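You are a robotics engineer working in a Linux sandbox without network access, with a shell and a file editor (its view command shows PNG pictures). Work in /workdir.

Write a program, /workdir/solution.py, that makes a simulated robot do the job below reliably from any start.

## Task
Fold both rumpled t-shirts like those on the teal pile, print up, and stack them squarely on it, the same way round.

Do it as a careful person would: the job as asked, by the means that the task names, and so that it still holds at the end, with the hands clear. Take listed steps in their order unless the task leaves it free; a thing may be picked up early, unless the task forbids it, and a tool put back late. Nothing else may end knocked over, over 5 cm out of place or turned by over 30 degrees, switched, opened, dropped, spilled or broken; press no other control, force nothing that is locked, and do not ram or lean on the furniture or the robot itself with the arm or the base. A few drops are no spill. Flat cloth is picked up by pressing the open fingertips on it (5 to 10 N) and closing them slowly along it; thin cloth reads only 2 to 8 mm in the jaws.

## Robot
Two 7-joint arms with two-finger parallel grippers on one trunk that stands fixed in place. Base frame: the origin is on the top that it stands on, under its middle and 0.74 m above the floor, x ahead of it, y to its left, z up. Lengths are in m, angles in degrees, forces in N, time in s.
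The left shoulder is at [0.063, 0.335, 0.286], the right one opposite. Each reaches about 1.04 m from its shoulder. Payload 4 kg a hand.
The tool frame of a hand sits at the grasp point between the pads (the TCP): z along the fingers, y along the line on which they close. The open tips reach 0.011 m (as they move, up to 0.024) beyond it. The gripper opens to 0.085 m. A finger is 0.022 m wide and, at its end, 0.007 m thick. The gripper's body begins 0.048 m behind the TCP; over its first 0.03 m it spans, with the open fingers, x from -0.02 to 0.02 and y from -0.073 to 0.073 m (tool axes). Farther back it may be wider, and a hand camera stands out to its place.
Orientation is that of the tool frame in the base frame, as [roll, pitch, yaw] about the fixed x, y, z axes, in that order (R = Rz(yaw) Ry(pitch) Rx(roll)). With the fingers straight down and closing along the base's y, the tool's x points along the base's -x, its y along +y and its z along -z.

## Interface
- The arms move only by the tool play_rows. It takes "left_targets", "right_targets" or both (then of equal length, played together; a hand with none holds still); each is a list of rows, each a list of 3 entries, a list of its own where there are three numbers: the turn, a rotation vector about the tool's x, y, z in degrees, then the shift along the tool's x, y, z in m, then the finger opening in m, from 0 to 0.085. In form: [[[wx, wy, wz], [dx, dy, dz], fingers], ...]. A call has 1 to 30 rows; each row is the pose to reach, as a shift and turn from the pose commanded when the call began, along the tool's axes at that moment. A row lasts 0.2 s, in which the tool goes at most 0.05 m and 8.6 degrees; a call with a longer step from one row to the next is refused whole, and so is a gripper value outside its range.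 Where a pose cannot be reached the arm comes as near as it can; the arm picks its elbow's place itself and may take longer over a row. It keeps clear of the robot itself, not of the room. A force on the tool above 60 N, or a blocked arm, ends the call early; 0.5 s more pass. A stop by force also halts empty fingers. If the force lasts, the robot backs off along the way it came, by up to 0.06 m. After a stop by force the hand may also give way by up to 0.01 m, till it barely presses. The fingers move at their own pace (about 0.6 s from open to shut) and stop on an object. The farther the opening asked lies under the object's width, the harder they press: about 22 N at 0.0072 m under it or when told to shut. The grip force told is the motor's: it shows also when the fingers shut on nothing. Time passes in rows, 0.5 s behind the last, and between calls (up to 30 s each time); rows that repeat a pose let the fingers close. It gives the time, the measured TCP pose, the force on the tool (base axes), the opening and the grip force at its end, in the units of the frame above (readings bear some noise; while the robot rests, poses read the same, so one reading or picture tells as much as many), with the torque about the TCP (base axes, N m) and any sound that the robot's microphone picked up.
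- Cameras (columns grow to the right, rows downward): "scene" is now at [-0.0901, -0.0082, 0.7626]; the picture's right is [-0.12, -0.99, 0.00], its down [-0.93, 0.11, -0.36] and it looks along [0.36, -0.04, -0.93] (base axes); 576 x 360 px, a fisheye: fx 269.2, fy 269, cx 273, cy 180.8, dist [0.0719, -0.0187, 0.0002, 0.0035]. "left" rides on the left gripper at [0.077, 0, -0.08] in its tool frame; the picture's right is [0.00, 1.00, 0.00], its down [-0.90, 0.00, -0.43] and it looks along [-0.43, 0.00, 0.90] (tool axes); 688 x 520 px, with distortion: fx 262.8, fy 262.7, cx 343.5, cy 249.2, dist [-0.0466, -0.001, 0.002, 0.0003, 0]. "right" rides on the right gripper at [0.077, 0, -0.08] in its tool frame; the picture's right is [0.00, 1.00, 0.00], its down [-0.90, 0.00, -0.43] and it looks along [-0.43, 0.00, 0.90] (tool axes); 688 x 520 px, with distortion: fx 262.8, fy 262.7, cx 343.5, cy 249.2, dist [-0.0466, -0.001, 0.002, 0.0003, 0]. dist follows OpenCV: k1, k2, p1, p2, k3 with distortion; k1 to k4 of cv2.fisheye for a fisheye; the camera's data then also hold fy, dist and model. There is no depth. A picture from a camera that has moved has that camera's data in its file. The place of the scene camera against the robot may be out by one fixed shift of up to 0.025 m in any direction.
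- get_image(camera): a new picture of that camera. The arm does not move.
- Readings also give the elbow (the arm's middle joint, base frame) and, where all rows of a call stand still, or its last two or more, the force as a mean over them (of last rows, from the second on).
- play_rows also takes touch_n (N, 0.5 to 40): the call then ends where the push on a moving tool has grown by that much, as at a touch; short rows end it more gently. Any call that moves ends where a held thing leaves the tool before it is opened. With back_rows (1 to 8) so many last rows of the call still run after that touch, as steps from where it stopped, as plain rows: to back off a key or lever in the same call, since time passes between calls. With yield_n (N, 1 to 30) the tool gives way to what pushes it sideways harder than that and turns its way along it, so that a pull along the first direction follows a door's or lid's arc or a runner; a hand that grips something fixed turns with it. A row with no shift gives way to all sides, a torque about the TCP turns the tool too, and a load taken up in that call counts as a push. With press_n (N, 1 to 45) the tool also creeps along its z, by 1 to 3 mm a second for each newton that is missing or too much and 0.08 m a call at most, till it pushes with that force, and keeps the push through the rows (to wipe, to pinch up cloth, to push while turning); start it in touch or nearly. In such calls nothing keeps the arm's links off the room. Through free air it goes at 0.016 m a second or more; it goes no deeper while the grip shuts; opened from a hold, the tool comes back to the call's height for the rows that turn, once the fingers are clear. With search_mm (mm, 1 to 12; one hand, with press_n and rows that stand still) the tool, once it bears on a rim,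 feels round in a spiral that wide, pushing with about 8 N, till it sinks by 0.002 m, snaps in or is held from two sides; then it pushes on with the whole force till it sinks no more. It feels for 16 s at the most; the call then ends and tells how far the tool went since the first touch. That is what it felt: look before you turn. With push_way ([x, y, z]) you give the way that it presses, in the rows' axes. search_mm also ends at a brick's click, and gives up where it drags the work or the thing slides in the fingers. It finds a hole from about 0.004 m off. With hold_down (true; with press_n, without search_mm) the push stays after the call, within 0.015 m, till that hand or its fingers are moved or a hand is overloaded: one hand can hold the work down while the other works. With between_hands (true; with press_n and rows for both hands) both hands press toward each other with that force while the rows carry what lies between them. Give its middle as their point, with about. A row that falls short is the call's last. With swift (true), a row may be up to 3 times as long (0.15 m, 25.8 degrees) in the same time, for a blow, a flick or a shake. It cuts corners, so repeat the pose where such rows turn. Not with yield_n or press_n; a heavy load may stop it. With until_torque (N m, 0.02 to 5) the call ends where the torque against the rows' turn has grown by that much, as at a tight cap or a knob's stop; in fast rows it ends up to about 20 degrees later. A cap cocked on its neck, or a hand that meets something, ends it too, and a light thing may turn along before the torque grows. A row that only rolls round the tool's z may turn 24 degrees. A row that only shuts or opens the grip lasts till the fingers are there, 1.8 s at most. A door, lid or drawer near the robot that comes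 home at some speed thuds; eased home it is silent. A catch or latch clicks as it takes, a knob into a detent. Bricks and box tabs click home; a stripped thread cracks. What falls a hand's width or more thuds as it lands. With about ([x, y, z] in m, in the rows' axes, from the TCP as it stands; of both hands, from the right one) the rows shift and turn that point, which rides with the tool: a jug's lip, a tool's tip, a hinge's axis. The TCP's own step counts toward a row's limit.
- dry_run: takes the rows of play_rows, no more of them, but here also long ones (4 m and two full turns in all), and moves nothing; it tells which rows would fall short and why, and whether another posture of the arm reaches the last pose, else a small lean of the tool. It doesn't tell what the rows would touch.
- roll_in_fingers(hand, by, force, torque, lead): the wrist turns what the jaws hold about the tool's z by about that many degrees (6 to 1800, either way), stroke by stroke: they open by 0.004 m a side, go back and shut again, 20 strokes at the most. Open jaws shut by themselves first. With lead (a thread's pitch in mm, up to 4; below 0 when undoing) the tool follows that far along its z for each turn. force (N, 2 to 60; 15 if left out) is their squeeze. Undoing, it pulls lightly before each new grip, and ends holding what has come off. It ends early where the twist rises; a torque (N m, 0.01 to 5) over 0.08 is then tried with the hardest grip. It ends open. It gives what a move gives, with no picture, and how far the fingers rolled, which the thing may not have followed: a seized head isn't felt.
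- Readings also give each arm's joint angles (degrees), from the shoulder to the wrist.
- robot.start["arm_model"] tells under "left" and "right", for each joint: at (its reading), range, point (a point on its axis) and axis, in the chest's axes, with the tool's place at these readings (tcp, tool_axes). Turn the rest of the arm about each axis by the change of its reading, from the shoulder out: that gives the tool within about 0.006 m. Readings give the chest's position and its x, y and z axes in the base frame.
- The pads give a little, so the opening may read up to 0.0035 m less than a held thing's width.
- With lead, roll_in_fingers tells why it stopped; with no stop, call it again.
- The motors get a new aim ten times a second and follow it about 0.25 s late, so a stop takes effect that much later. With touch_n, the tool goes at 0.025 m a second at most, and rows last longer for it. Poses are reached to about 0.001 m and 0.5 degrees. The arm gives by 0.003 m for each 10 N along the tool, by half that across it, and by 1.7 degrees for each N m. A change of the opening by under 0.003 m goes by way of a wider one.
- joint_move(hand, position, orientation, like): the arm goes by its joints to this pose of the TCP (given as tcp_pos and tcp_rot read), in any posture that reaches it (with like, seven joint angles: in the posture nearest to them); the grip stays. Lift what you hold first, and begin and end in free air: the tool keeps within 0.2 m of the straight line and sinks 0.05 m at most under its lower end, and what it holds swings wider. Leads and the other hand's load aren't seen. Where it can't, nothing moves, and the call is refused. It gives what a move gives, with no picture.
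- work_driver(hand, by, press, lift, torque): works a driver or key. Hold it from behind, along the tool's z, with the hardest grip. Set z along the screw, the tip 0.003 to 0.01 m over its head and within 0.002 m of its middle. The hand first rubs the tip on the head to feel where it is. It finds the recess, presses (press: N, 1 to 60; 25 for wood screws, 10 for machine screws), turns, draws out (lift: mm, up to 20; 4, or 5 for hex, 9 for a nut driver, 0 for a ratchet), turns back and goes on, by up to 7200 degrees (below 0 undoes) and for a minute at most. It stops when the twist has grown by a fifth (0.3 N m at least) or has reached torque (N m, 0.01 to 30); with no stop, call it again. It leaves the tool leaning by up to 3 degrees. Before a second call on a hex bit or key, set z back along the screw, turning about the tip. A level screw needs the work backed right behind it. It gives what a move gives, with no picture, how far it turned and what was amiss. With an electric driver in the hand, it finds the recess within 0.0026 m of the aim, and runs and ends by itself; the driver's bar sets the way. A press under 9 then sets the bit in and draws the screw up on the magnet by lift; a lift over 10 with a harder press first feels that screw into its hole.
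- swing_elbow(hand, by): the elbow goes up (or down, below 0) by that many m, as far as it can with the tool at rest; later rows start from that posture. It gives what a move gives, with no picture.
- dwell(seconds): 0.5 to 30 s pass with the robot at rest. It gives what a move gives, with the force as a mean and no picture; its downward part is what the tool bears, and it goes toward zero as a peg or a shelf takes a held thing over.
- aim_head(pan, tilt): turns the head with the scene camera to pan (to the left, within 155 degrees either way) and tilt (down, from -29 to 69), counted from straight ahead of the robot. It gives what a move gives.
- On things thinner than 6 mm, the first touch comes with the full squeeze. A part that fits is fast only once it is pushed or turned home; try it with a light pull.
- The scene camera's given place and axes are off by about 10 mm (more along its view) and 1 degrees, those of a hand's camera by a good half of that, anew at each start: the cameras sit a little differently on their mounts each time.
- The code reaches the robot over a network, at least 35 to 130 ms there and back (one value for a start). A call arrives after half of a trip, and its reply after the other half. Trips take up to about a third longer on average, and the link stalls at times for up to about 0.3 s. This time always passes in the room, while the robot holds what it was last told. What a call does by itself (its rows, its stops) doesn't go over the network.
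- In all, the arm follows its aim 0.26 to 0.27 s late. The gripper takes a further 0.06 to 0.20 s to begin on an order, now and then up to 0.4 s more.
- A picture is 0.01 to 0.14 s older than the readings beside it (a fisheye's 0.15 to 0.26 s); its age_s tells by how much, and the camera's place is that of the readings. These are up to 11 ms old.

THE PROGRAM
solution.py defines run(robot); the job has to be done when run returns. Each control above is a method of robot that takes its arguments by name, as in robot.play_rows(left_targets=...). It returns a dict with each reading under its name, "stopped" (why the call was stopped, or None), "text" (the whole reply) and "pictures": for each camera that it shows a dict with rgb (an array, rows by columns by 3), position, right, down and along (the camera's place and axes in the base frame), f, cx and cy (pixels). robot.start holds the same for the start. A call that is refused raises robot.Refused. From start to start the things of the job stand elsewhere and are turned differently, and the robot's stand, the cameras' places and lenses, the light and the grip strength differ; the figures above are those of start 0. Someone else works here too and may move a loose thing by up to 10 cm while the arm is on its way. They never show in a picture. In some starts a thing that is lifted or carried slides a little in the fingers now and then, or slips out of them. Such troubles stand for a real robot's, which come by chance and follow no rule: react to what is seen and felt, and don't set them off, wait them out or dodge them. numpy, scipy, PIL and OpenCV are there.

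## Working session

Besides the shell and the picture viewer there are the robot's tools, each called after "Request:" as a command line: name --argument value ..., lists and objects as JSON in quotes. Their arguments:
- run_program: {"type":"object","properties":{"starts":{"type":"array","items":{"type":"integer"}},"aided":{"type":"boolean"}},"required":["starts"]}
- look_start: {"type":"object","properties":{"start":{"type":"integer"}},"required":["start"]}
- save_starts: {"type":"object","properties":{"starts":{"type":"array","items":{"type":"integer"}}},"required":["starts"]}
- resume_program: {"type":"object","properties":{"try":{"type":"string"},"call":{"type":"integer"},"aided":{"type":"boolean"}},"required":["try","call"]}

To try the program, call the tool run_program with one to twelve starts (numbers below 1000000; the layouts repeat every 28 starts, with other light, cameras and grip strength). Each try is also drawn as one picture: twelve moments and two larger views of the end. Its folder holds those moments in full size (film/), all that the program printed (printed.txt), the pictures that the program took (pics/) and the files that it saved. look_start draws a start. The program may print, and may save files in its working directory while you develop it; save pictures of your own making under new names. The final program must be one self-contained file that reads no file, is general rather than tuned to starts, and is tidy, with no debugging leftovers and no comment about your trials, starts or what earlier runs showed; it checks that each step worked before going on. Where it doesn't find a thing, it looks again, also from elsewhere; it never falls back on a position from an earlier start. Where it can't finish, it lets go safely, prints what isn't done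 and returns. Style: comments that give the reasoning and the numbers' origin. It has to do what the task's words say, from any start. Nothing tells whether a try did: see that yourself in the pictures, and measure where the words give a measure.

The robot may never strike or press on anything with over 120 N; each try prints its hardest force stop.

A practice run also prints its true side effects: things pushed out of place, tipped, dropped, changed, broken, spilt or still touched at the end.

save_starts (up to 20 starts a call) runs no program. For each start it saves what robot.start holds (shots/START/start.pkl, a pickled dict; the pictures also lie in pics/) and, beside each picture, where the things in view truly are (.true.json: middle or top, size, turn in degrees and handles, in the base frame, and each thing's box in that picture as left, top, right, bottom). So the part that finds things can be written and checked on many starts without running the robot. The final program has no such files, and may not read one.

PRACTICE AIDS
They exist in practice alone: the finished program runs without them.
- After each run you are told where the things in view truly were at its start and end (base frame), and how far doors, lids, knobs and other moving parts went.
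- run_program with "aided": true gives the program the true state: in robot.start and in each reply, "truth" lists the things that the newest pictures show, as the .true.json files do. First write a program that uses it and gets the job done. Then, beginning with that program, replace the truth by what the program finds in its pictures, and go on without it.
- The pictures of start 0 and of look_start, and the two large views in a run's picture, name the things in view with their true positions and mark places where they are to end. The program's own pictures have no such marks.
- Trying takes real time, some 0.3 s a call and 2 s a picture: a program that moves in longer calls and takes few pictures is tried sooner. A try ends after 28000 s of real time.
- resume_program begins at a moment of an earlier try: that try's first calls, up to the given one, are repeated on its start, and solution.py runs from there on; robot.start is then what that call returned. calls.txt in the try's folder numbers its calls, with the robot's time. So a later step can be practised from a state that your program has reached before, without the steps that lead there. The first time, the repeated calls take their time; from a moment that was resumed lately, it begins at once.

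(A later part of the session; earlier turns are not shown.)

View /tmp/a.png

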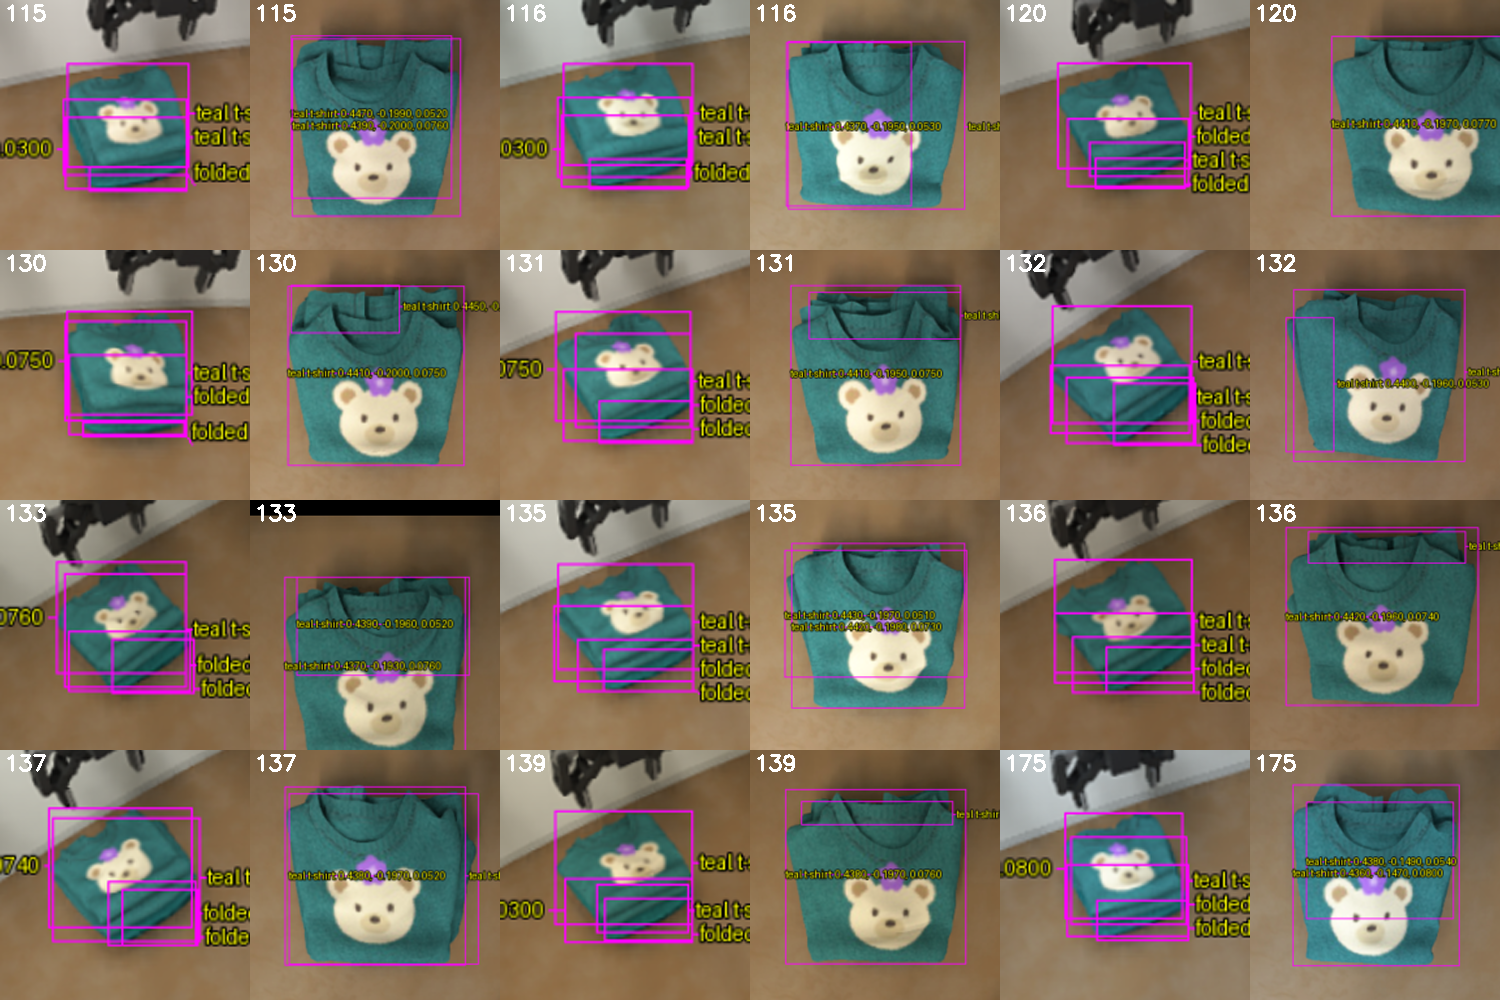

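```bash
cd /workdir; ls runs/035_start133; cat runs/035_start133/printed.txt; wc -l runs/035_start133/calls.txt; cat runs/035_start133/calls.txt | cut -c1-220 | head -150
```

```text
calls.txt
film
film.png
pics
printed.txt
solution.py
Setback: stopped in row 10 (left hand): the arm was blocked (hand on the other arm); the commanded pose is now the measured one.
Setback: the shirt has moved.
427 runs/035_start133/calls.txt
1 1.8 s play_rows
2 3.4 s joint_move
3 8.8 s play_rows
4 8.9 s get_image
5 9.2 s get_image
6 12.9 s play_rows
7 13.1 s get_image
8 16.5 s play_rows
9 16.6 s get_image
10 20.1 s play_rows
11 20.3 s get_image
12 23.7 s play_rows
13 23.9 s get_image
14 24.9 s play_rows
15 25.0 s get_image
16 30.8 s joint_move
17 31.0 s get_image
18 33.4 s play_rows
19 33.5 s get_image
20 36.9 s play_rows
21 37.0 s get_image
22 39.1 s play_rows
23 41.6 s play_rows
24 45.3 s play_rows
25 47.0 s play_rows
26 51.3 s play_rows
27 53.1 s play_rows
28 55.8 s play_rows
29 55.9 s get_image
30 56.1 s get_image
31 59.0 s play_rows
32 59.1 s get_image
33 62.9 s play_rows
34 63.0 s get_image
35 64.4 s play_rows
36 66.9 s play_rows
37 70.3 s play_rows
38 72.0 s play_rows
39 77.3 s play_rows
40 79.3 s play_rows
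41 83.1 s play_rows
42 83.4 s get_image
43 83.6 s get_image
44 86.5 s play_rows
45 88.0 s joint_move
46 88.1 s get_image
47 92.6 s play_rows
48 92.8 s get_image
49 94.9 s play_rows
50 97.4 s play_rows
51 99.7 s play_rows
52 101.7 s play_rows
53 108.8 s play_rows
54 108.9 s get_image
55 109.1 s get_image
56 112.0 s play_rows
57 114.8 s joint_move
58 114.9 s get_image
59 118.8 s play_rows
60 119.0 s get_image
61 120.3 s play_rows
62 122.8 s play_rows
63 124.4 s play_rows
64 127.1 s play_rows
65 131.0 s play_rows
66 131.1 s get_image
67 131.3 s get_image
68 134.2 s play_rows
69 134.4 s get_image
70 139.2 s play_rows
71 139.3 s get_image
72 140.8 s play_rows
73 143.3 s play_rows
74 145.3 s play_rows
75 147.2 s play_rows
76 154.0 s play_rows
77 154.2 s get_image
78 154.4 s get_image
79 157.3 s play_rows
80 157.5 s get_image
81 161.0 s play_rows
82 161.2 s get_image
83 162.5 s play_rows
84 165.0 s play_rows
85 167.3 s play_rows
86 169.7 s play_rows
87 172.8 s play_rows
88 172.9 s get_image
89 173.1 s get_image
90 175.5 s play_rows
91 175.6 s get_image
92 179.0 s play_rows
93 179.2 s get_image
94 180.6 s play_rows
95 183.0 s play_rows
96 185.7 s play_rows
97 187.7 s play_rows
98 190.8 s play_rows
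99 190.9 s get_image
100 191.1 s get_image
101 194.0 s play_rows
102 194.2 s get_image
103 198.4 s play_rows
104 198.6 s get_image
105 200.6 s play_rows
106 203.1 s play_rows
107 206.6 s play_rows
108 208.8 s play_rows
109 212.2 s play_rows
110 212.3 s get_image
111 212.5 s get_image
112 215.4 s play_rows
113 215.6 s get_image
114 220.1 s play_rows
115 220.2 s get_image
116 221.5 s play_rows
117 224.0 s play_rows
118 227.4 s play_rows
119 229.3 s play_rows
120 233.6 s play_rows
121 233.7 s get_image
122 233.9 s get_image
123 236.8 s play_rows
124 238.4 s joint_move
125 238.6 s get_image
126 238.8 s get_image
127 243.6 s play_rows
128 243.8 s get_image
129 245.1 s play_rows
130 248.1 s play_rows
131 253.6 s play_rows
132 255.5 s play_rows
133 259.6 s play_rows
134 259.8 s get_image
135 260.0 s get_image
136 262.9 s play_rows
137 263.1 s get_image
138 263.3 s get_image
139 267.2 s play_rows
140 270.2 s joint_move
141 270.4 s get_image
142 275.9 s play_rows
143 276.0 s get_image
144 277.5 s play_rows
145 279.9 s play_rows
146 287.4 s play_rows
147 290.1 s play_rows
148 292.5 s swing_elbow
149 294.5 s play_rows
150 298.8 s play_rows
```

```bash
cd /workdir; wc -l src/*.py; cat src/a_arms.py
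```

```text
   352 src/a_arms.py
   224 src/b_see.py
   820 src/c_job.py
  1396 src/main.py
  2792 total
"""Fold two rumpled t-shirts, print up, and stack them on the pile of folded ones.

Each shirt is hung from two hands to open it, laid face down beside the pile, folded in
at both sides, folded collar to hem and carried onto the pile. Every step begins with a
new picture, which checks the step before it and decides what comes next.
Lengths are in m, angles in degrees, forces in N.
"""
import contextlib
import itertools
import math
from dataclasses import dataclass, replace

import cv2
import numpy as np
from scipy import ndimage as ndi
from scipy.optimize import least_squares
from scipy.spatial.distance import cdist
from scipy.spatial.transform import Rotation


class Setback(Exception):
    """A step did not work out; the job goes on from a new look."""


class OutOfReach(Setback):
    """The hands cannot get to the cloth, or not on from there."""


class CutShort(Setback):
    """A move ended early without a knock: to keep the arms apart, or as cloth left a hand."""


class Stuck(Exception):
    """The job cannot be finished."""


def unit(angle):
    return np.array([np.cos(np.radians(angle)), np.sin(np.radians(angle))])


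def bearing(vector):
    return np.degrees(np.arctan2(vector[..., 1], vector[..., 0]))


def wrap(angle):
    return (angle + 180) % 360 - 180


# ------------------------------------------------------------------------------ arms

HANDS = ("left", "right")
LEFT, RIGHT = 0, 1
SIDES = np.array([1, -1])

# A hand's pose is seven numbers: the point between the fingertips, three angles and the
# opening. At yaw 180 the camera is on the far side and the fingers close along y. Lean
# turns the hand about the closing line, which keeps both tips level; roll lowers one.
X, Y, Z, YAW, LEAN, ROLL, GAP = range(7)
FINGERS_DOWN = np.diag([-1.0, 1.0, -1.0])
TIP = 0.024                     # fingertips beyond the TCP (data sheet)
WRIST, FOREARM, UPPER_ARM = 0.31, 0.314, 0.421      # from the arm model's joint points
SHOULDERS = np.array([[0.063, 0.335, 0.286], [0.063, -0.335, 0.286]])
POSTS = np.array([[0, 0], [0.06, 0.33], [0.06, -0.33]])     # head pole and arm bases
POST_RADIUS, POST_TOPS = 0.055, np.array([0.85, 0.34, 0.34])

# Balls (x, y, z, radius in the tool frame) that cover the fingers, their linkages, the
# camera, the wrist's own camera housing and the body up to the wrist joint.
HAND_BALLS = np.array([
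    [0, 0.03, -0.01, 0.016], [0, -0.03, -0.01, 0.016],
    [0, 0.047, -0.065, 0.023], [0, -0.047, -0.065, 0.023],
    [0.068, 0, -0.09, 0.03], [0.045, 0.025, -0.19, 0.03], [0.045, -0.025, -0.19, 0.03],
    [0, 0, -0.105, 0.04], [0, 0, -0.15, 0.046], [0, 0, -0.2, 0.046],
    [0, 0, -0.255, 0.048], [0, 0, -0.31, 0.055]])
LINK_STATIONS = np.array([0.33, 0.67, 1.0])         # balls along forearm and upper arm
RADII = np.r_[HAND_BALLS[:, 3], [0.052] * 6]
# How far apart the balls of the two arms must be. The robot picks the elbows' places, so
# links get 0.012 more, and 0.03 from a gripper, to which the robot gives a wide berth.
BERTHS = RADII[:, None] + RADII
BERTHS[12:] += np.where(np.arange(18) < 11, 0.03, 0.012)
BERTHS = np.maximum(BERTHS, BERTHS.T)
CLEARANCE = 0.01                # kept on top of that
LEANS = np.arange(-55.0, 56.0, 5.0)
ROW_SHIFT, ROW_TURN = 0.042, 8.0        # a little under what one row may do
TRAVEL_HEIGHT = 0.12            # over the pile with both shirts on it


def tool_axes(poses):
    turn = Rotation.from_euler("ZYX", poses[..., YAW:GAP].reshape(-1, 3), degrees=True)
    return (turn.as_matrix() @ FINGERS_DOWN).reshape(*poses.shape[:-1], 3, 3)


def altered(poses, hands=(LEFT, RIGHT), **values):
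    """A copy of both hands' poses with some entries (xy, z, yaw, ...) set anew."""
    columns = dict(xy=slice(X, Z), z=Z, yaw=YAW, lean=LEAN, roll=ROLL, gap=GAP)
    poses = poses.copy()
    for name, value in values.items():
        poses[list(hands), columns[name]] = value
    return poses


def subdivide(stations, shift=ROW_SHIFT):
    """Poses of both hands, a row apart, on straight lines through the stations."""
    path = [stations[0]]
    for start, end in zip(stations, stations[1:]):
        step = end - start
        rows = max(np.linalg.norm(step[:, :YAW], axis=1).max() / shift,
                   np.linalg.norm(step[:, YAW:GAP], axis=1).max() / ROW_TURN)
        rows = max(1, int(np.ceil(rows - 1e-6)))
        path += [start + step * row / rows for row in range(1, rows + 1)]


@dataclass
class Room:
    """What the arms have to keep clear of; the robot only keeps clear of itself."""
    far_edge: float = 0.55      # the wall stands right behind it; cautious until seen
    pile: "Frame" = None
    pile_top: float = 0.0


def elbow_for(hand, wrist):
    """The elbow's place when it is as high as it can be."""
    span = np.linalg.norm(wrist - SHOULDERS[hand], axis=-1, keepdims=True)
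    along = (wrist - SHOULDERS[hand]) / span
    up = np.array([0, 0, 1]) - along[..., 2:] * along
    up /= np.linalg.norm(up, axis=-1, keepdims=True)
    foot = np.minimum((UPPER_ARM**2 - FOREARM**2 + span**2) / (2 * span), UPPER_ARM)
    return SHOULDERS[hand] + foot * along + np.sqrt(UPPER_ARM**2 - foot**2) * up


def arm_balls(hand, poses, room):
    """The balls that cover an arm, and by how much (m) each pose breaks a limit."""
    axes = tool_axes(poses)
    tcp = poses[..., :YAW] - TIP * axes[..., 2]
    balls = tcp[..., None, :] + np.einsum("...ij,kj->...ki", axes, HAND_BALLS[:, :3])
    wrist, shoulder = tcp - WRIST * axes[..., 2], SHOULDERS[hand]
    span, elbow = np.linalg.norm(wrist - shoulder, axis=-1), elbow_for(hand, wrist)
    bend = np.degrees(np.arccos(np.clip(np.sum((wrist - elbow) * axes[..., 2], -1) / FOREARM, -1, 1)))
    twist = np.abs(poses[..., YAW] - 180 - bearing(wrist - shoulder))

    # Joint 4 allows spans of 0.245 to 0.735, joint 6 a bend of 117, joint 7 a twist of
    # 175, of which the elbow's swing takes some. A degree is counted as 3 mm.
    excess = [0.258 - span, span - 0.715, 0.003 * (bend - 110), 0.003 * (twist - 150)]
    radii = HAND_BALLS[:, 3]
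    excess.append((balls[..., 0] + radii - room.far_edge - 0.008).max(-1))
    to_posts = np.linalg.norm(balls[..., None, :2] - POSTS, axis=-1)
    into_posts = np.minimum(POST_RADIUS - to_posts, POST_TOPS - balls[..., 2:])
    excess.append((into_posts.max(-1) + radii + CLEARANCE).max(-1))
    floor = 0.015
    if room.pile is not None:
        over_pile = room.pile.outside(balls[..., 2:, :2]) < 0.7 * radii[2:]
        floor = np.where(over_pile, room.pile_top + 0.005, floor)
    excess.append((floor + radii[2:] - balls[..., 2:, 2]).max(-1))

    stations = LINK_STATIONS[:, None]
    forearm = wrist[..., None, :] + stations * (elbow - wrist)[..., None, :]
    upper_arm = elbow[..., None, :] + stations * (shoulder - elbow)[..., None, :]
    return np.concatenate([balls, forearm, upper_arm], -2), np.maximum(np.max(excess, 0), 0)


@dataclass
class Plan:
    path: np.ndarray
    cost: float
    excess: float

    @property
    def fits(self):
        return self.excess < 0.005      # the limits above hold that much in reserve


def plan_leans(stations, room, keep_first=True, keep_last=False):
    """Choose both hands' lean along a path: in reach, clear, and as upright as may be.

    Dynamic programming over all pairs of leans, row by row.
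    """
    path = subdivide(stations)
    rows, count = len(path), len(LEANS)
    poses = np.repeat(path[:, :, None], count, 2)
    poses[..., LEAN] = LEANS
    (left, left_excess), (right, right_excess) = (
        arm_balls(hand, poses[:, hand], room) for hand in (LEFT, RIGHT))
    gaps = np.empty((rows, count, count))
    for row in range(rows):
        apart = cdist(left[row].reshape(-1, 3), right[row].reshape(-1, 3))
        apart = apart.reshape(count, len(RADII), count, len(RADII))
        gaps[row] = (apart - BERTHS[:, None]).min(1).min(-1)
    excess = left_excess[:, :, None] + right_excess[:, None, :] + np.maximum(CLEARANCE - gaps, 0)
    # Leaning costs most down at the cloth, where the pads should meet it squarely.
    weight = np.where(path[..., Z] < 0.03, 1.0, 0.2)
    tilt = weight[..., None] * (LEANS / 20) ** 2
    cost = (2000 * excess + 20 * np.maximum(0.025 - gaps, 0)
            + tilt[:, LEFT, :, None] + tilt[:, RIGHT, None, :])
    for row, keep in ((0, keep_first), (-1, keep_last)):
        if keep:
            index = tuple(np.abs(LEANS - path[row, :, LEAN, None]).argmin(1))
            cost[row] = np.inf
            cost[row][index] = 0
    change = np.abs(LEANS[:, None] - LEANS)
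    change = np.where(change <= 15, 0.15 * (change / 5) ** 2, np.inf)
    for row in range(1, rows):
        best = (cost[row - 1][:, None, :] + change[:, :, None]).min(0)
        cost[row] += (best[:, :, None] + change).min(1)
    worst, step_cost = 0, 0
    for row in reversed(range(rows)):
        index = np.unravel_index((cost[row] + step_cost).argmin(), (count, count))
        step_cost = change[index[LEFT]][:, None] + change[index[RIGHT]]
        if row or not keep_first:
            path[row, :, LEAN] = LEANS[list(index)]
            worst = max(worst, excess[row][index])
    if keep_first:      # a path that begins outside a limit may work its way back in
        worst -= excess[0][index]
    return Plan(path, cost[-1].min(), worst if np.isfinite(cost[-1].min()) else np.inf)


class Arms:
    """Moves both hands along planned paths and knows what they were last told."""

    def __init__(self, robot, room):
        self.robot, self.room, self.reply = robot, room, robot.start
        self.pose = np.zeros((2, 7))
        for hand, name in enumerate(HANDS):
            # Joint 7 tells on which side of its stop the hand is, and so which way is free.
            forearm = np.subtract(self.reply[name + "_tcp_pos"], self.reply[name + "_elbow"])
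            yaw = 180 + bearing(forearm) - SIDES[hand] * self.reply[name + "_joint angles"][6]
            self.pose[hand] = self.measured(hand, yaw, min(self.width(hand), 0.085))

    def width(self, hand):
        return self.reply[HANDS[hand] + "_gripper_width"]

    def measured(self, hand, near_yaw, gap):
        """The pose that the hand is being sent to, as far as the readings tell."""
        name = HANDS[hand]
        axes = Rotation.from_euler("xyz", self.reply[name + "_tcp_rot"], degrees=True).as_matrix()
        yaw, lean, roll = Rotation.from_matrix(axes @ FINGERS_DOWN).as_euler("ZYX", degrees=True)
        give = np.array([0.00015, 0.00015, 0.0003]) * self.reply[name + "_wrist_force"]   # m per N
        tip = self.reply[name + "_tcp_pos"] + TIP * axes[:, 2] - give
        return np.array([*tip, near_yaw + wrap(yaw - near_yaw), lean, roll, gap])

    def play(self, stations, hands=(LEFT, RIGHT), shift=ROW_SHIFT, **options):
        """Go straight through the stations, without planning."""
        path = subdivide([self.pose, *stations], shift)[1:]
        for first in range(0, len(path), 30):
            part, targets = path[first:first + 30], {}
            for hand in hands:
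                start, axes = tool_axes(self.pose[hand]), tool_axes(part[:, hand])
                turns = Rotation.from_matrix(start.T @ axes).as_rotvec(degrees=True)
                shifts = (part[:, hand, :YAW] - TIP * axes[..., 2]
                          - self.pose[hand, :YAW] + TIP * start[:, 2]) @ start
                gaps = part[:, hand, GAP].clip(0, 0.085)
                targets[HANDS[hand] + "_targets"] = [
                    list(row) for row in zip(turns.tolist(), shifts.tolist(), gaps.tolist())]
            self.reply = self.robot.play_rows(**targets, **options)
            stopped, missed = self.reply["stopped"], 0
            for hand in hands:
                goal = part[-1, hand]
                now = self.measured(hand, part[:, hand, YAW].mean(), goal[GAP])
                # Poses are reached to 0.001 and half a degree, so a degree counts as 0.002.
                error = np.abs(now - goal)
                miss = max(np.linalg.norm(error[:YAW]), 0.002 * error[YAW:GAP].max())
                self.pose[hand] = now if stopped or options or miss > 0.003 else goal
                missed = max(missed, miss)
            if stopped and "left the tool" in stopped:
                raise CutShort("the cloth slipped out of a hand")
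            if stopped and "touch_n" in options:
                return
            if stopped:
                raise Setback(stopped)
            if missed > 0.025 and not options:
                raise CutShort("an arm fell short of its goal")

    def follow(self, stations):
        """Go through the stations with whatever lean they need."""
        plan = plan_leans([self.pose, *stations], self.room)
        if not plan.fits:
            raise Setback("the path is out of reach")
        self.play(plan.path[1:])

    def way_to(self, goal):
        """A plan for empty hands: both at once, else one by one, else by a detour."""
        first = altered(self.pose, z=np.maximum(self.pose[:, Z], TRAVEL_HEIGHT))
        last = altered(goal, z=np.maximum(goal[:, Z], TRAVEL_HEIGHT))
        apart = altered(last, xy=[[0.38, 0.25], [0.38, -0.25]], z=0.2, yaw=180, roll=0)
        ways = [[]]
        for lead, other in ((LEFT, RIGHT), (RIGHT, LEFT)):
            halfway, aside = first.copy(), apart.copy()
            halfway[lead], aside[lead] = last[lead], last[lead]
            ways += [[halfway], [aside]]
        plans = []
        for way in ways + [[apart]]:
            stations = [self.pose, first, *way, last, goal]
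            moves = [now for before, now in zip(stations, stations[1:]) if (now != before).any()]
            plans.append(plan_leans([self.pose, *moves], self.room, keep_last=True))
            plans[-1].path[-1] = goal
            if plans[-1].fits:
                break
        return min(plans, key=lambda plan: plan.excess)

    def travel(self, goal, retries=2):
        """Take empty hands to the goal, unless they are there."""
        apart = np.abs(goal - self.pose).max(0)
        if apart[:YAW].max() < 0.004 and apart[YAW:GAP].max() < 2 and apart[GAP] < 0.01:
            return
        plan = self.way_to(goal)
        if plan.excess > 0.02:      # rather use up the margins than be stuck
            raise Setback("there is no clear way for the hands")
        try:
            self.play(plan.path[1:])
        except CutShort:
            if not retries:
                raise
            self.travel(goal, retries - 1)

    def wrist(self, hand):
        return self.pose[hand, :YAW] - (TIP + WRIST) * tool_axes(self.pose[hand])[:, 2]

    def raise_elbows(self):
        """Swing sunken elbows up again, which the hands can bear with cloth in them.

        A hand that passes close in front of its shoulder leaves the elbow leaning back,
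        from where it would go on toward the head.
        """
        for hand, name in enumerate(HANDS):
            sunk = elbow_for(hand, self.wrist(hand))[Z] - self.reply[name + "_elbow"][Z]
            if sunk > 0.02:     # about 0.07 beside the place that the plans allow for
                with contextlib.suppress(self.robot.Refused):
                    self.reply = self.robot.swing_elbow(hand=name, by=0.1)     # all the way

    def square_up(self):
        """Bring each arm back into an upright plane, with the hand staying where it is.

        The elbow drifts sideways from move to move, until joint 1 runs into its stop.
        Joint 3 tells how far: at 10 it is 0.025 nearer to the other arm than planned.
        """
        for hand, name in enumerate(HANDS):
            joints = self.reply[name + "_joint angles"]
            if -25 < joints[2] < 10:
                continue
            wrist = self.wrist(hand)
            reach = wrist - SHOULDERS[hand]
            elbow = elbow_for(hand, wrist)
            upper, fore = (np.degrees(np.arctan2(link[:2] @ unit(bearing(reach)), link[2]))
                           for link in (elbow - SHOULDERS[hand], wrist - elbow))
            like = [-SIDES[hand] * bearing(reach), upper, 0, fore - upper, 0, 180 - fore,
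                    SIDES[hand] * (180 + bearing(reach) - self.pose[hand, YAW])]
            try:
                self.reply = self.robot.joint_move(hand=name, position=self.reply[name + "_tcp_pos"],
                                                   orientation=self.reply[name + "_tcp_rot"],
                                                   like=[float(angle) for angle in like])
            except self.robot.Refused:
                continue
            self.pose[hand] = self.measured(hand, self.pose[hand, YAW], self.pose[hand, GAP])
```

```bash
cd /workdir; sed -n 1,420p src/c_job.py
```

```text
# --------------------------------------------------------------------------- the job

PINCH_GAP = 0.04                # gathers a ridge of 2 cm, deep enough to hold
EDGE_GAP = 0.03                 # for folding a side in, which needs less of a hold
WIDE_GAP = 0.048                # reaches from a shoulder's edge onto the side folded in
LOOSE_GAP = 0.035               # frees the ridge; opening wider would drag the cloth
THICK_ROLL = 4.0                # puts the outer fingertip 3 mm lower, beside many layers
PINCH_PRESS = 7.0               # the middle of the 5 to 10 N that the cloth wants
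HOVER = 0.055                   # over the highest rumple
EMPTY = 0.0008                  # jaws that read less hold no cloth, or too little
HANG_HEIGHT = 0.45              # a shirt of 0.4 hangs free from here
LEAST_SPAN = 0.17               # of hands side by side, whose linkages span 0.146
LEAST_EDGE = 0.15               # a shorter one is pulled with over 10 N at that span
HEM_TO_EDGE = 0.05              # leaves room between the hands and the wall
LOOK_HEIGHT = 0.42              # a hand camera takes in a whole shirt from here
PACKET_THICKNESS = 0.022        # a folded shirt, as those of the pile
PINCH_PULL = 0.01               # how far a pinch draws the cloth behind it in
ASIDE = np.array([0, 0.08])     # room left of the work place, for drawing sleeves out
TUCKED = 0.7                    # with less of it out, a sleeve cannot be folded in fully
HALF_DOUBLED = 0.105            # a body's half with the edge turned over by its sleeve
MOST_STEPS = 40                 # for one shirt, which needs 8 when all goes well

# The creases of a side at the sleeve and at the hem, from the pile's edge. The shoulders
# spread by that much in the last fold; the hem's flaps stay down only if they are wide.
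CREASES = np.array([-0.007, -0.012])
# Paths for turning an edge over: (how far along, how high), as shares of the distance.
# A half circle about the crease would keep the cloth taut and drag it; a fifth lower
# leaves it slack.
ARCH = [((1 - np.cos(angle)) / 2, 0.4 * np.sin(angle)) for angle in np.linspace(0, np.pi, 11)[1:]]
# A long flap would buckle with the arch's slack. Hanging cloth has its crease halfway
# along plus half the height, so from the top that sum stays the same: a slope of 45.
RAMP = [(0.04, 0.16), (0.15, 0.33), (0.33, 0.45), (0.55, 0.47), (1, 0)]
# Laying a shirt that hangs from its hem: (ahead of the work place's middle, height).
# The hands go a little farther ahead than they sink, which keeps the cloth smooth.
LAYING = [(-0.21, 0.41), (-0.2, 0.35), (-0.07, 0.245), (0.135, 0.036), (0.184, 0.011)]


@dataclass
class Spot:
    """Where to pinch, and the direction from the inner finger to the outer one."""
    point: np.ndarray
    outward: float
    gap: float = PINCH_GAP
    roll: float = 0.0


@dataclass
class Shirt:
    """A shirt as one picture shows it."""
    view: View
    mask: np.ndarray

    @property
    def print(self):
        """What is not teal within the outline: surer than its colour where little shows."""
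        return ndi.binary_opening(self.mask & ~self.view.teal & ~self.view.table)


@dataclass
class Progress:
    """What has been done to the shirt in hand, as far as a picture cannot tell."""
    stage: str = "rumpled"      # then open, flat or drawn, folded, stacked
    drawings: int = 0           # how often it has been drawn sideways
    sides_in: frozenset = frozenset()


def edge_spot(mask, start, outward, within=0.0, gap=PINCH_GAP, roll=0.0):
    """A pinch with the outer finger at the cloth's edge, or that far within it."""
    return Spot(edge_along(mask, start, outward) - (within + gap / 2) * unit(outward), outward, gap, roll)


def either_hand(spots):
    """All ways to share the spots out between the hands."""
    return [dict(zip(hands, spots)) for hands in itertools.permutations((LEFT, RIGHT), len(spots))]


def side_edges(mask, frame, side):
    """The points of one side's edge at the sleeve and just short of the hem."""
    local = frame.to_local(MAP[mask]) * [1, side]
    upper = local[local[:, 0] < 0]
    sleeve = np.clip(upper[upper[:, 1] > upper[:, 1].max() - 0.025, 0].mean(), -0.12, -0.04)
    return np.array([edge_along(mask, frame.to_table([along, 0]), frame.heading + 90 * side)
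                     for along in (sleeve, HALF_LENGTH - 0.02)])


def sleeve_share(mask, frame, side):
    """How much of a sleeve stands out beside the body, from 0 to about 1."""
    along, across = (frame.to_local(MAP[mask]) * [1, side]).T
    return area((along < 0.03) & (across > HALF_BODY + 0.005)) / SLEEVE_AREA


def corner_choices(left, right):
    """Ways to pinch two corners: best along the line between them, which keeps it straight."""
    if math.dist(left, right) < LEAST_EDGE:
        return []
    outward = bearing(left - right)
    # A hand can only lean across its closing line, as a long reach needs.
    return [[{LEFT: Spot(left, outward + turn), RIGHT: Spot(right, outward + 180)} for turn in turns]
            for turns in ([0], [90, 60, 120])]


def fold_route(poses, hands, targets, height, shape, turn=0.0):
    """Stations that turn the held edge over to the targets."""
    hands = list(hands)
    end = altered(poses, hands, xy=targets, z=height, roll=0, yaw=poses[hands, YAW] + turn)
    # Even the narrowest flap has to clear the held ridge of 0.02.
    distance = np.maximum(np.linalg.norm((end - poses)[hands, :Z], axis=1), 0.055)
    stations = [poses + (end - poses) * along for along, _ in shape]
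    return [altered(station, hands, z=station[hands, Z] + high * distance)
            for station, (_, high) in zip(stations, shape)]


def abreast(poses, centre, height, span, heading=0.0):
    """Both hands side by side, a span apart, facing the heading."""
    return altered(poses, xy=centre + np.outer(SIDES, unit(heading + 90)) * span / 2,
                   z=height, yaw=180 + heading, roll=0)


def span_of(poses):
    return np.linalg.norm(poses[LEFT, :Z] - poses[RIGHT, :Z])


class Job:
    """The steps of the job, and the choice between them."""

    def __init__(self, robot):
        self.robot, self.room = robot, Room()
        self.arms = Arms(robot, self.room)
        self.mounts = np.zeros((2, 6))
        self.top = None         # the pile's top shirt when it was last seen
        self.holding = []
        self.setbacks = 0       # since the last step that worked
        self.mendings = 0       # tries to make the folded shirt in hand tidier
        self.stacked = 0
        self.faults = []

    # ---- looking

    def view(self, hand, height=CLOTH_HEIGHT):
        picture = self.robot.get_image(camera=HANDS[hand])["pictures"][HANDS[hand]]
        return View(picture, self.mounts[hand], height, self.room.far_edge if self.top else np.inf)

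    @staticmethod
    def look_pose(point, height=LOOK_HEIGHT):
        """A pose that has the point in the middle of the picture's free part.

        That part looks straight down at a lean of 7; the camera is 0.07 ahead of the tips.
        Nearer to the robot than 0.24 the wrist cannot bend enough, so the hand leans.
        """
        x = max(point[0] - 0.05, 0.24)
        lean = 7 - np.degrees(np.arctan2(x + 0.07 - point[0], height + 0.1))
        return np.array([x, point[1], height, 180, 5 * round(lean / 5), 0, 0.085])

    def work_centre(self):
        """The middle of the free place, left of the pile, where shirts are laid out."""
        pile = self.room.pile
        return np.array([self.room.far_edge - HEM_TO_EDGE - HALF_LENGTH,
                         pile.centre[1] + pile.width / 2 + HALF_BODY + 0.06])

    def rest_pose(self):
        """The left camera over the work place and the right one over the pile."""
        return np.array([self.look_pose(self.work_centre()), self.look_pose(self.room.pile.centre, 0.27)])

    def survey(self):
        """Find the pile and the table's far edge, and calibrate the cameras on the pile."""
        arms, room = self.arms, self.room
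        start = np.array([[0.36, y, 0.4, 180, 10, 0, 0.085] for y in (0.1, -0.35)])
        # Draw back before turning, or the cameras would swing into the wall.
        arms.play([altered(arms.pose, xy=start[:, :Z])])
        arms.square_up()
        arms.play([start])
        for shift in ([0, 0], [-0.1, 0], [0, -0.15], [0, 0.15]):
            arms.travel(altered(start, xy=start[:, :Z] + shift))
            views = [self.view(hand, 0.04) for hand in (LEFT, RIGHT)]
            found = folded_shirts(views[RIGHT]) or folded_shirts(views[LEFT])
            if found:
                break
        else:
            raise Stuck("the pile was not found")
        room.pile, room.pile_top = found[0], 0.04
        room.far_edge = self.far_edge(views[LEFT].picture) - 0.01      # not calibrated yet
        self.calibrate(views)
        room.far_edge = self.far_edge(views[LEFT].picture)
        self.top = self.look_at_pile()
        room.pile = replace(self.top)

    def far_edge(self, picture):
        """How far ahead the table ends, in a picture of the left camera."""
        table = ndi.binary_opening(View(picture, self.mounts[LEFT], 0).table, iterations=2)
        ahead = np.abs(MAP[0, :, 1] - picture["position"][1]) < 0.15
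        return np.median(np.where(table, MAP[..., 0], 0)[:, ahead].max(0))

    def calibrate(self, views):
        """Find how the hand cameras sit on their mounts, and the pile's height.

        The pile's flower is seen from several sides and heights; the mounts are right
        when all lines of sight meet. That takes errors of about 9 mm down to 2.
        """
        arms, room = self.arms, self.room
        sightings = list(enumerate(views))
        aside = np.array([0.33, min(room.pile.centre[1] - 0.35, -0.5), 0.3, 180, 0, 0, 0.085])
        for offset, height, yaw, lean in (((0, 0.1), 0.3, 265, -10), ((-0.07, 0.08), 0.16, 180, 0),
                                          ((-0.02, 0.02), 0.3, 110, 20)):
            try:
                arms.travel(np.array([[*(room.pile.centre + offset), height, yaw, lean, 0, 0.085], aside]))
                sightings.append((LEFT, self.view(LEFT, 0.04)))
            except Setback:
                continue
        arms.travel(self.rest_pose())
        sightings.append((RIGHT, self.view(RIGHT, 0.04)))

        rays = []
        for hand, view in sightings:
            flower = view.flower_near(room.pile.centre, 0.08)
            if flower is not None and sample(depth_map(view.seen), flower) > 0.02:
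                position, axes = camera_pose(view.picture, self.mounts[hand])
                rays.append((hand, view.picture, ([*flower, view.height] - position) @ axes))
        spread = np.array([0.004] * 3 + [0.008] * 3)    # the mounts' stated play, per axis

        def misses(values):
            mounts, flower = values[:12].reshape(2, 6), values[12:]
            errors = [(mounts / spread).ravel(), [(flower[2] - 0.04) / 0.006]]
            for hand, picture, ray in rays:
                position, axes = camera_pose(picture, mounts[hand])
                sight = axes @ ray
                hit = position + sight * (flower[2] - position[2]) / sight[2]
                errors.append((hit - flower)[:2] / 0.0006)      # a third of a pixel
            return np.concatenate(errors)

        result = least_squares(misses, [0] * 12 + [*room.pile.centre, 0.04], x_scale=0.01)
        if np.abs(result.fun).max() < 5:        # else the pile moved meanwhile
            self.mounts, room.pile_top = result.x[:12].reshape(2, 6), result.x[14]

    def look_at_pile(self):
        """The frame of the pile's top shirt; notes it if its print does not show in full."""
        room = self.room
        for shift in ([0, 0], [-0.06, -0.06], [0.03, -0.1]):
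            poses = self.rest_pose()
            poses[RIGHT, :Z] += shift
            self.arms.travel(poses)
            # The outline is that of the top shirt's rounded side, half its thickness down.
            view = self.view(RIGHT, room.pile_top - PACKET_THICKNESS / 2)
            for top in folded_shirts(view):
                if np.linalg.norm(top.centre - room.pile.centre) < 0.13:    # it may be moved by 0.1
                    shirt = Shirt(view, view.cloth & (top.outside(MAP) < 0))
                    if self.stacked and area(shirt.print) < BEAR_AREA:
                        self.faults.append(f"the print of shirt {self.stacked} is partly hidden")
                    return top
        raise Setback("the pile does not show a folded shirt")

    def track_pile(self):
        """Move the pile's frame as its top shirt has moved since the last look.

        So both shirts are aimed at the pile as it was given, and errors do not add up.
        """
        pile, before, self.top = self.room.pile, self.top, self.look_at_pile()
        pile.centre = self.top.to_table(before.to_local(pile.centre))
        pile.heading += wrap(self.top.heading - before.heading)

    def look_at_shirt(self, places):
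        """The first loose shirt seen from over one of the places, in full view."""
        for place in places:
            for _ in range(3):
                hand = LEFT if place[1] > self.room.pile.centre[1] + 0.1 else RIGHT
                poses = self.rest_pose()
                poses[hand] = self.look_pose(place)
                if hand == LEFT and place[1] < poses[RIGHT, Y] + 0.22:
                    poses[RIGHT, Y] = place[1] - 0.22
                self.arms.travel(poses)
                self.arms.square_up()
                view = self.view(hand)
                found = blobs(view.cloth & ~self.hidden_by_pile(view), SHIRT_AREA)
                if not found:
                    break
                shirt = Shirt(view, min(found, key=lambda blob: np.linalg.norm(middle(blob) - place)))
                cut = depth_map(view.seen)[shirt.mask].min() < 2 * CELL
                centre = (MAP[shirt.mask].min(0) + MAP[shirt.mask].max(0)) / 2
                if not cut or np.linalg.norm(centre - place) < 0.02:
                    return shirt
                place = centre
            else:
                return shirt
        raise Stuck("no loose shirt was found")

    def hidden_by_pile(self, view):
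        """The cells that the pile covers in a view of the table top."""
        camera = view.picture["position"]
        covered = [self.room.pile.outside(MAP + (camera[:2] - MAP) * height / camera[2]) < 0.02
                   for height in np.linspace(0, self.room.pile_top, 3)]
        return np.any(covered, 0)

    # ---- taking hold and letting go

    def take(self, shirt, choices, route):
        """Pinch the shirt at the first of the choices from which the route can be run.

        A choice maps hands to spots; route gives the stations that follow the pinch.
        Returns the choice taken.
        """
        # After a setback the next best way is tried.
        ways = list(itertools.islice(self.pinch_ways(choices, route), self.setbacks + 1))
        if not ways:
            raise OutOfReach("the cloth is out of reach")
        spots, down, way = ways[-1]
        hands = list(spots)
        self.arms.play(way)
        if not self.setbacks:       # a high heap can look moved every time
            self.check_unmoved(shirt, hands[0])
        self.pinch(down, hands)
        for _ in range(2):
            missed = [hand for hand in hands if self.arms.width(hand) < EMPTY]
            if missed:      # try again, a little farther into the cloth
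                for hand in missed:
                    down[hand, :Z] -= 0.008 * unit(spots[hand].outward)
                lifted = altered(self.arms.pose, missed, z=0.025)
                self.arms.play([lifted, altered(lifted, missed, gap=down[missed, GAP])], missed)
                self.pinch(down, missed)
        self.holding = hands
        self.check_hold()
        return spots

    def pinch_ways(self, choices, route):
        """Spots, the poses at them and the way there: group by group, the cheapest first."""
        for group in choices:
            plans = [(self.plan_pinch(spots, yaws, route), spots) for spots in group
                     for yaws in itertools.product((90, 270), repeat=len(spots))]
            for plan, spots in sorted((pair for pair in plans if pair[0]), key=lambda pair: pair[0].cost):
                down = next(poses for poses in plan.path if poses[list(spots), Z].max() < 1e-6)
                way = self.arms.way_to(altered(down, spots, z=HOVER))
                if way.fits:
                    yield spots, down, way.path[1:]

    def plan_pinch(self, spots, near_yaws, route):
        """The plan for pinching with each hand turned one of the two possible ways."""
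        down = self.rest_pose()
        down[:, Y], down[:, Z] = (0.36, -0.42), 0.25    # where an idle hand waits
        down[:, X] = 0.4
        for (hand, spot), near_yaw in zip(spots.items(), near_yaws):
            # The fingers close along yaw + 90; a positive roll lowers the one at yaw - 90.
            yaw = near_yaw + (spot.outward + 90 - near_yaw + 90) % 180 - 90
            roll = spot.roll * unit(spot.outward) @ unit(yaw - 90)
            down[hand] = [*spot.point, 0, yaw, 0, roll, spot.gap]
            if abs(yaw - 180 - bearing(spot.point - SHOULDERS[hand, :2])) > 150:
                return None
        stations = [altered(down, spots, z=HOVER), down, *route(down, spots)]
        plan = plan_leans(stations, self.room, keep_first=False)
        plan.cost += np.sum(((down[:, YAW] - 180) / 50) ** 2)       # far from the joint's stops
        return plan if plan.fits else None

    def check_unmoved(self, shirt, hand):
        """Make sure from close by that nobody has moved the shirt since it was seen."""
        view = self.view(hand)
        depth = depth_map(shirt.mask)
        close = np.linalg.norm(MAP - self.arms.pose[hand, :Z], axis=-1) < 0.1
        close &= shirt.view.seen & ~self.hidden_by_pile(view)
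        # Rumples seen at a slant shift the outline by up to 2 cm.
        if area(close & ((view.table & (depth > 0.015)) | (view.teal & (depth < -0.02)))) > 0.0006:
            raise Setback("the shirt has moved")

    def pinch(self, down, hands):
        """Press the open fingertips on the cloth and close them slowly along it."""
        # A leaning or rolled fingertip touches with its corner, that much earlier.
        corner = (0.011 * np.abs(np.sin(np.radians(down[hands, LEAN])))
                  + down[hands, GAP] / 2 * np.abs(np.sin(np.radians(down[hands, ROLL]))))
        self.arms.play([altered(down, hands, z=corner + 0.003)], hands, shift=0.025)
        here = self.arms.pose.copy()
        # Rows that only close the grip would each wait for the fingers, so these also
        # turn the hand by a trifle: two rows to build up the push, five to close.
        gap, yaw = here[hands, GAP], here[hands, YAW]
        closing = [altered(here, hands, gap=gap * (1 - row / 5), yaw=yaw + 0.6 * row) for row in range(1, 6)]
        shut = [altered(here, hands, gap=0, yaw=yaw + turn) for turn in (1.5, 0)]
        self.arms.play([here, here, *closing, *shut], hands, press_n=PINCH_PRESS)

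    def check_hold(self):
        if any(self.arms.width(hand) < EMPTY / 4 for hand in self.holding):
            raise Setback("a hand holds no cloth")

    def carry(self, stations):
        self.arms.follow(stations)
        self.check_hold()

    def let_go(self):
        """Open the fingers a little and lift them."""
        hands, self.holding = self.holding, []
        opened = altered(self.arms.pose, hands, gap=LOOSE_GAP)
        self.arms.play([opened, opened, altered(opened, hands, z=opened[hands, Z] + 0.05)], hands)

    def caught_hands(self):
        """The hands that still have the shirt on an open finger.

        They are raised well away from the pile and lean so that their cameras look past
        the fingertips to behind the head pole, where no cloth lies.
        """
        poses = abreast(self.arms.pose, np.array([0.25, self.work_centre()[1]]), 0.38, 0.2)
        self.arms.travel(altered(poses, lean=-20, gap=LOOSE_GAP))
        caught = []
        for hand in (LEFT, RIGHT):
            under_tips = (np.abs(MAP - poses[hand, :Z]) < [0.012, 0.05]).all(-1)
            # Cloth that hangs from a finger is at least as wide as that, 0.022.
            if area(self.view(hand, poses[hand, Z] - 0.035).teal & under_tips) > 0.0002:
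                caught.append(hand)
        return caught

    def pull_off(self, caught):
        """Trail a caught shirt under the other hand, hold it down there and pull free."""
        arms, place = self.arms, self.work_centre() + ASIDE - [0.05, 0]
        for _ in range(3):
            hand, other = caught[0], 1 - caught[0]
            trail = np.array([0, 0.1 * SIDES[hand]])
            arms.follow([abreast(arms.pose, place - trail, LOOK_HEIGHT, LEAST_SPAN),
                         abreast(arms.pose, place + trail, 0.03, LEAST_SPAN)])
            # Under twice a pinch's push the cloth slips at about 20 N, which limits the pull.
            down = altered(arms.pose, [other], z=0.012)
            arms.play([down] * 8, [other], press_n=2 * PINCH_PRESS, hold_down=True)
            arms.play([altered(arms.pose, [hand], z=LOOK_HEIGHT)], [hand])
            caught = self.caught_hands()
            if not caught:
                return
```

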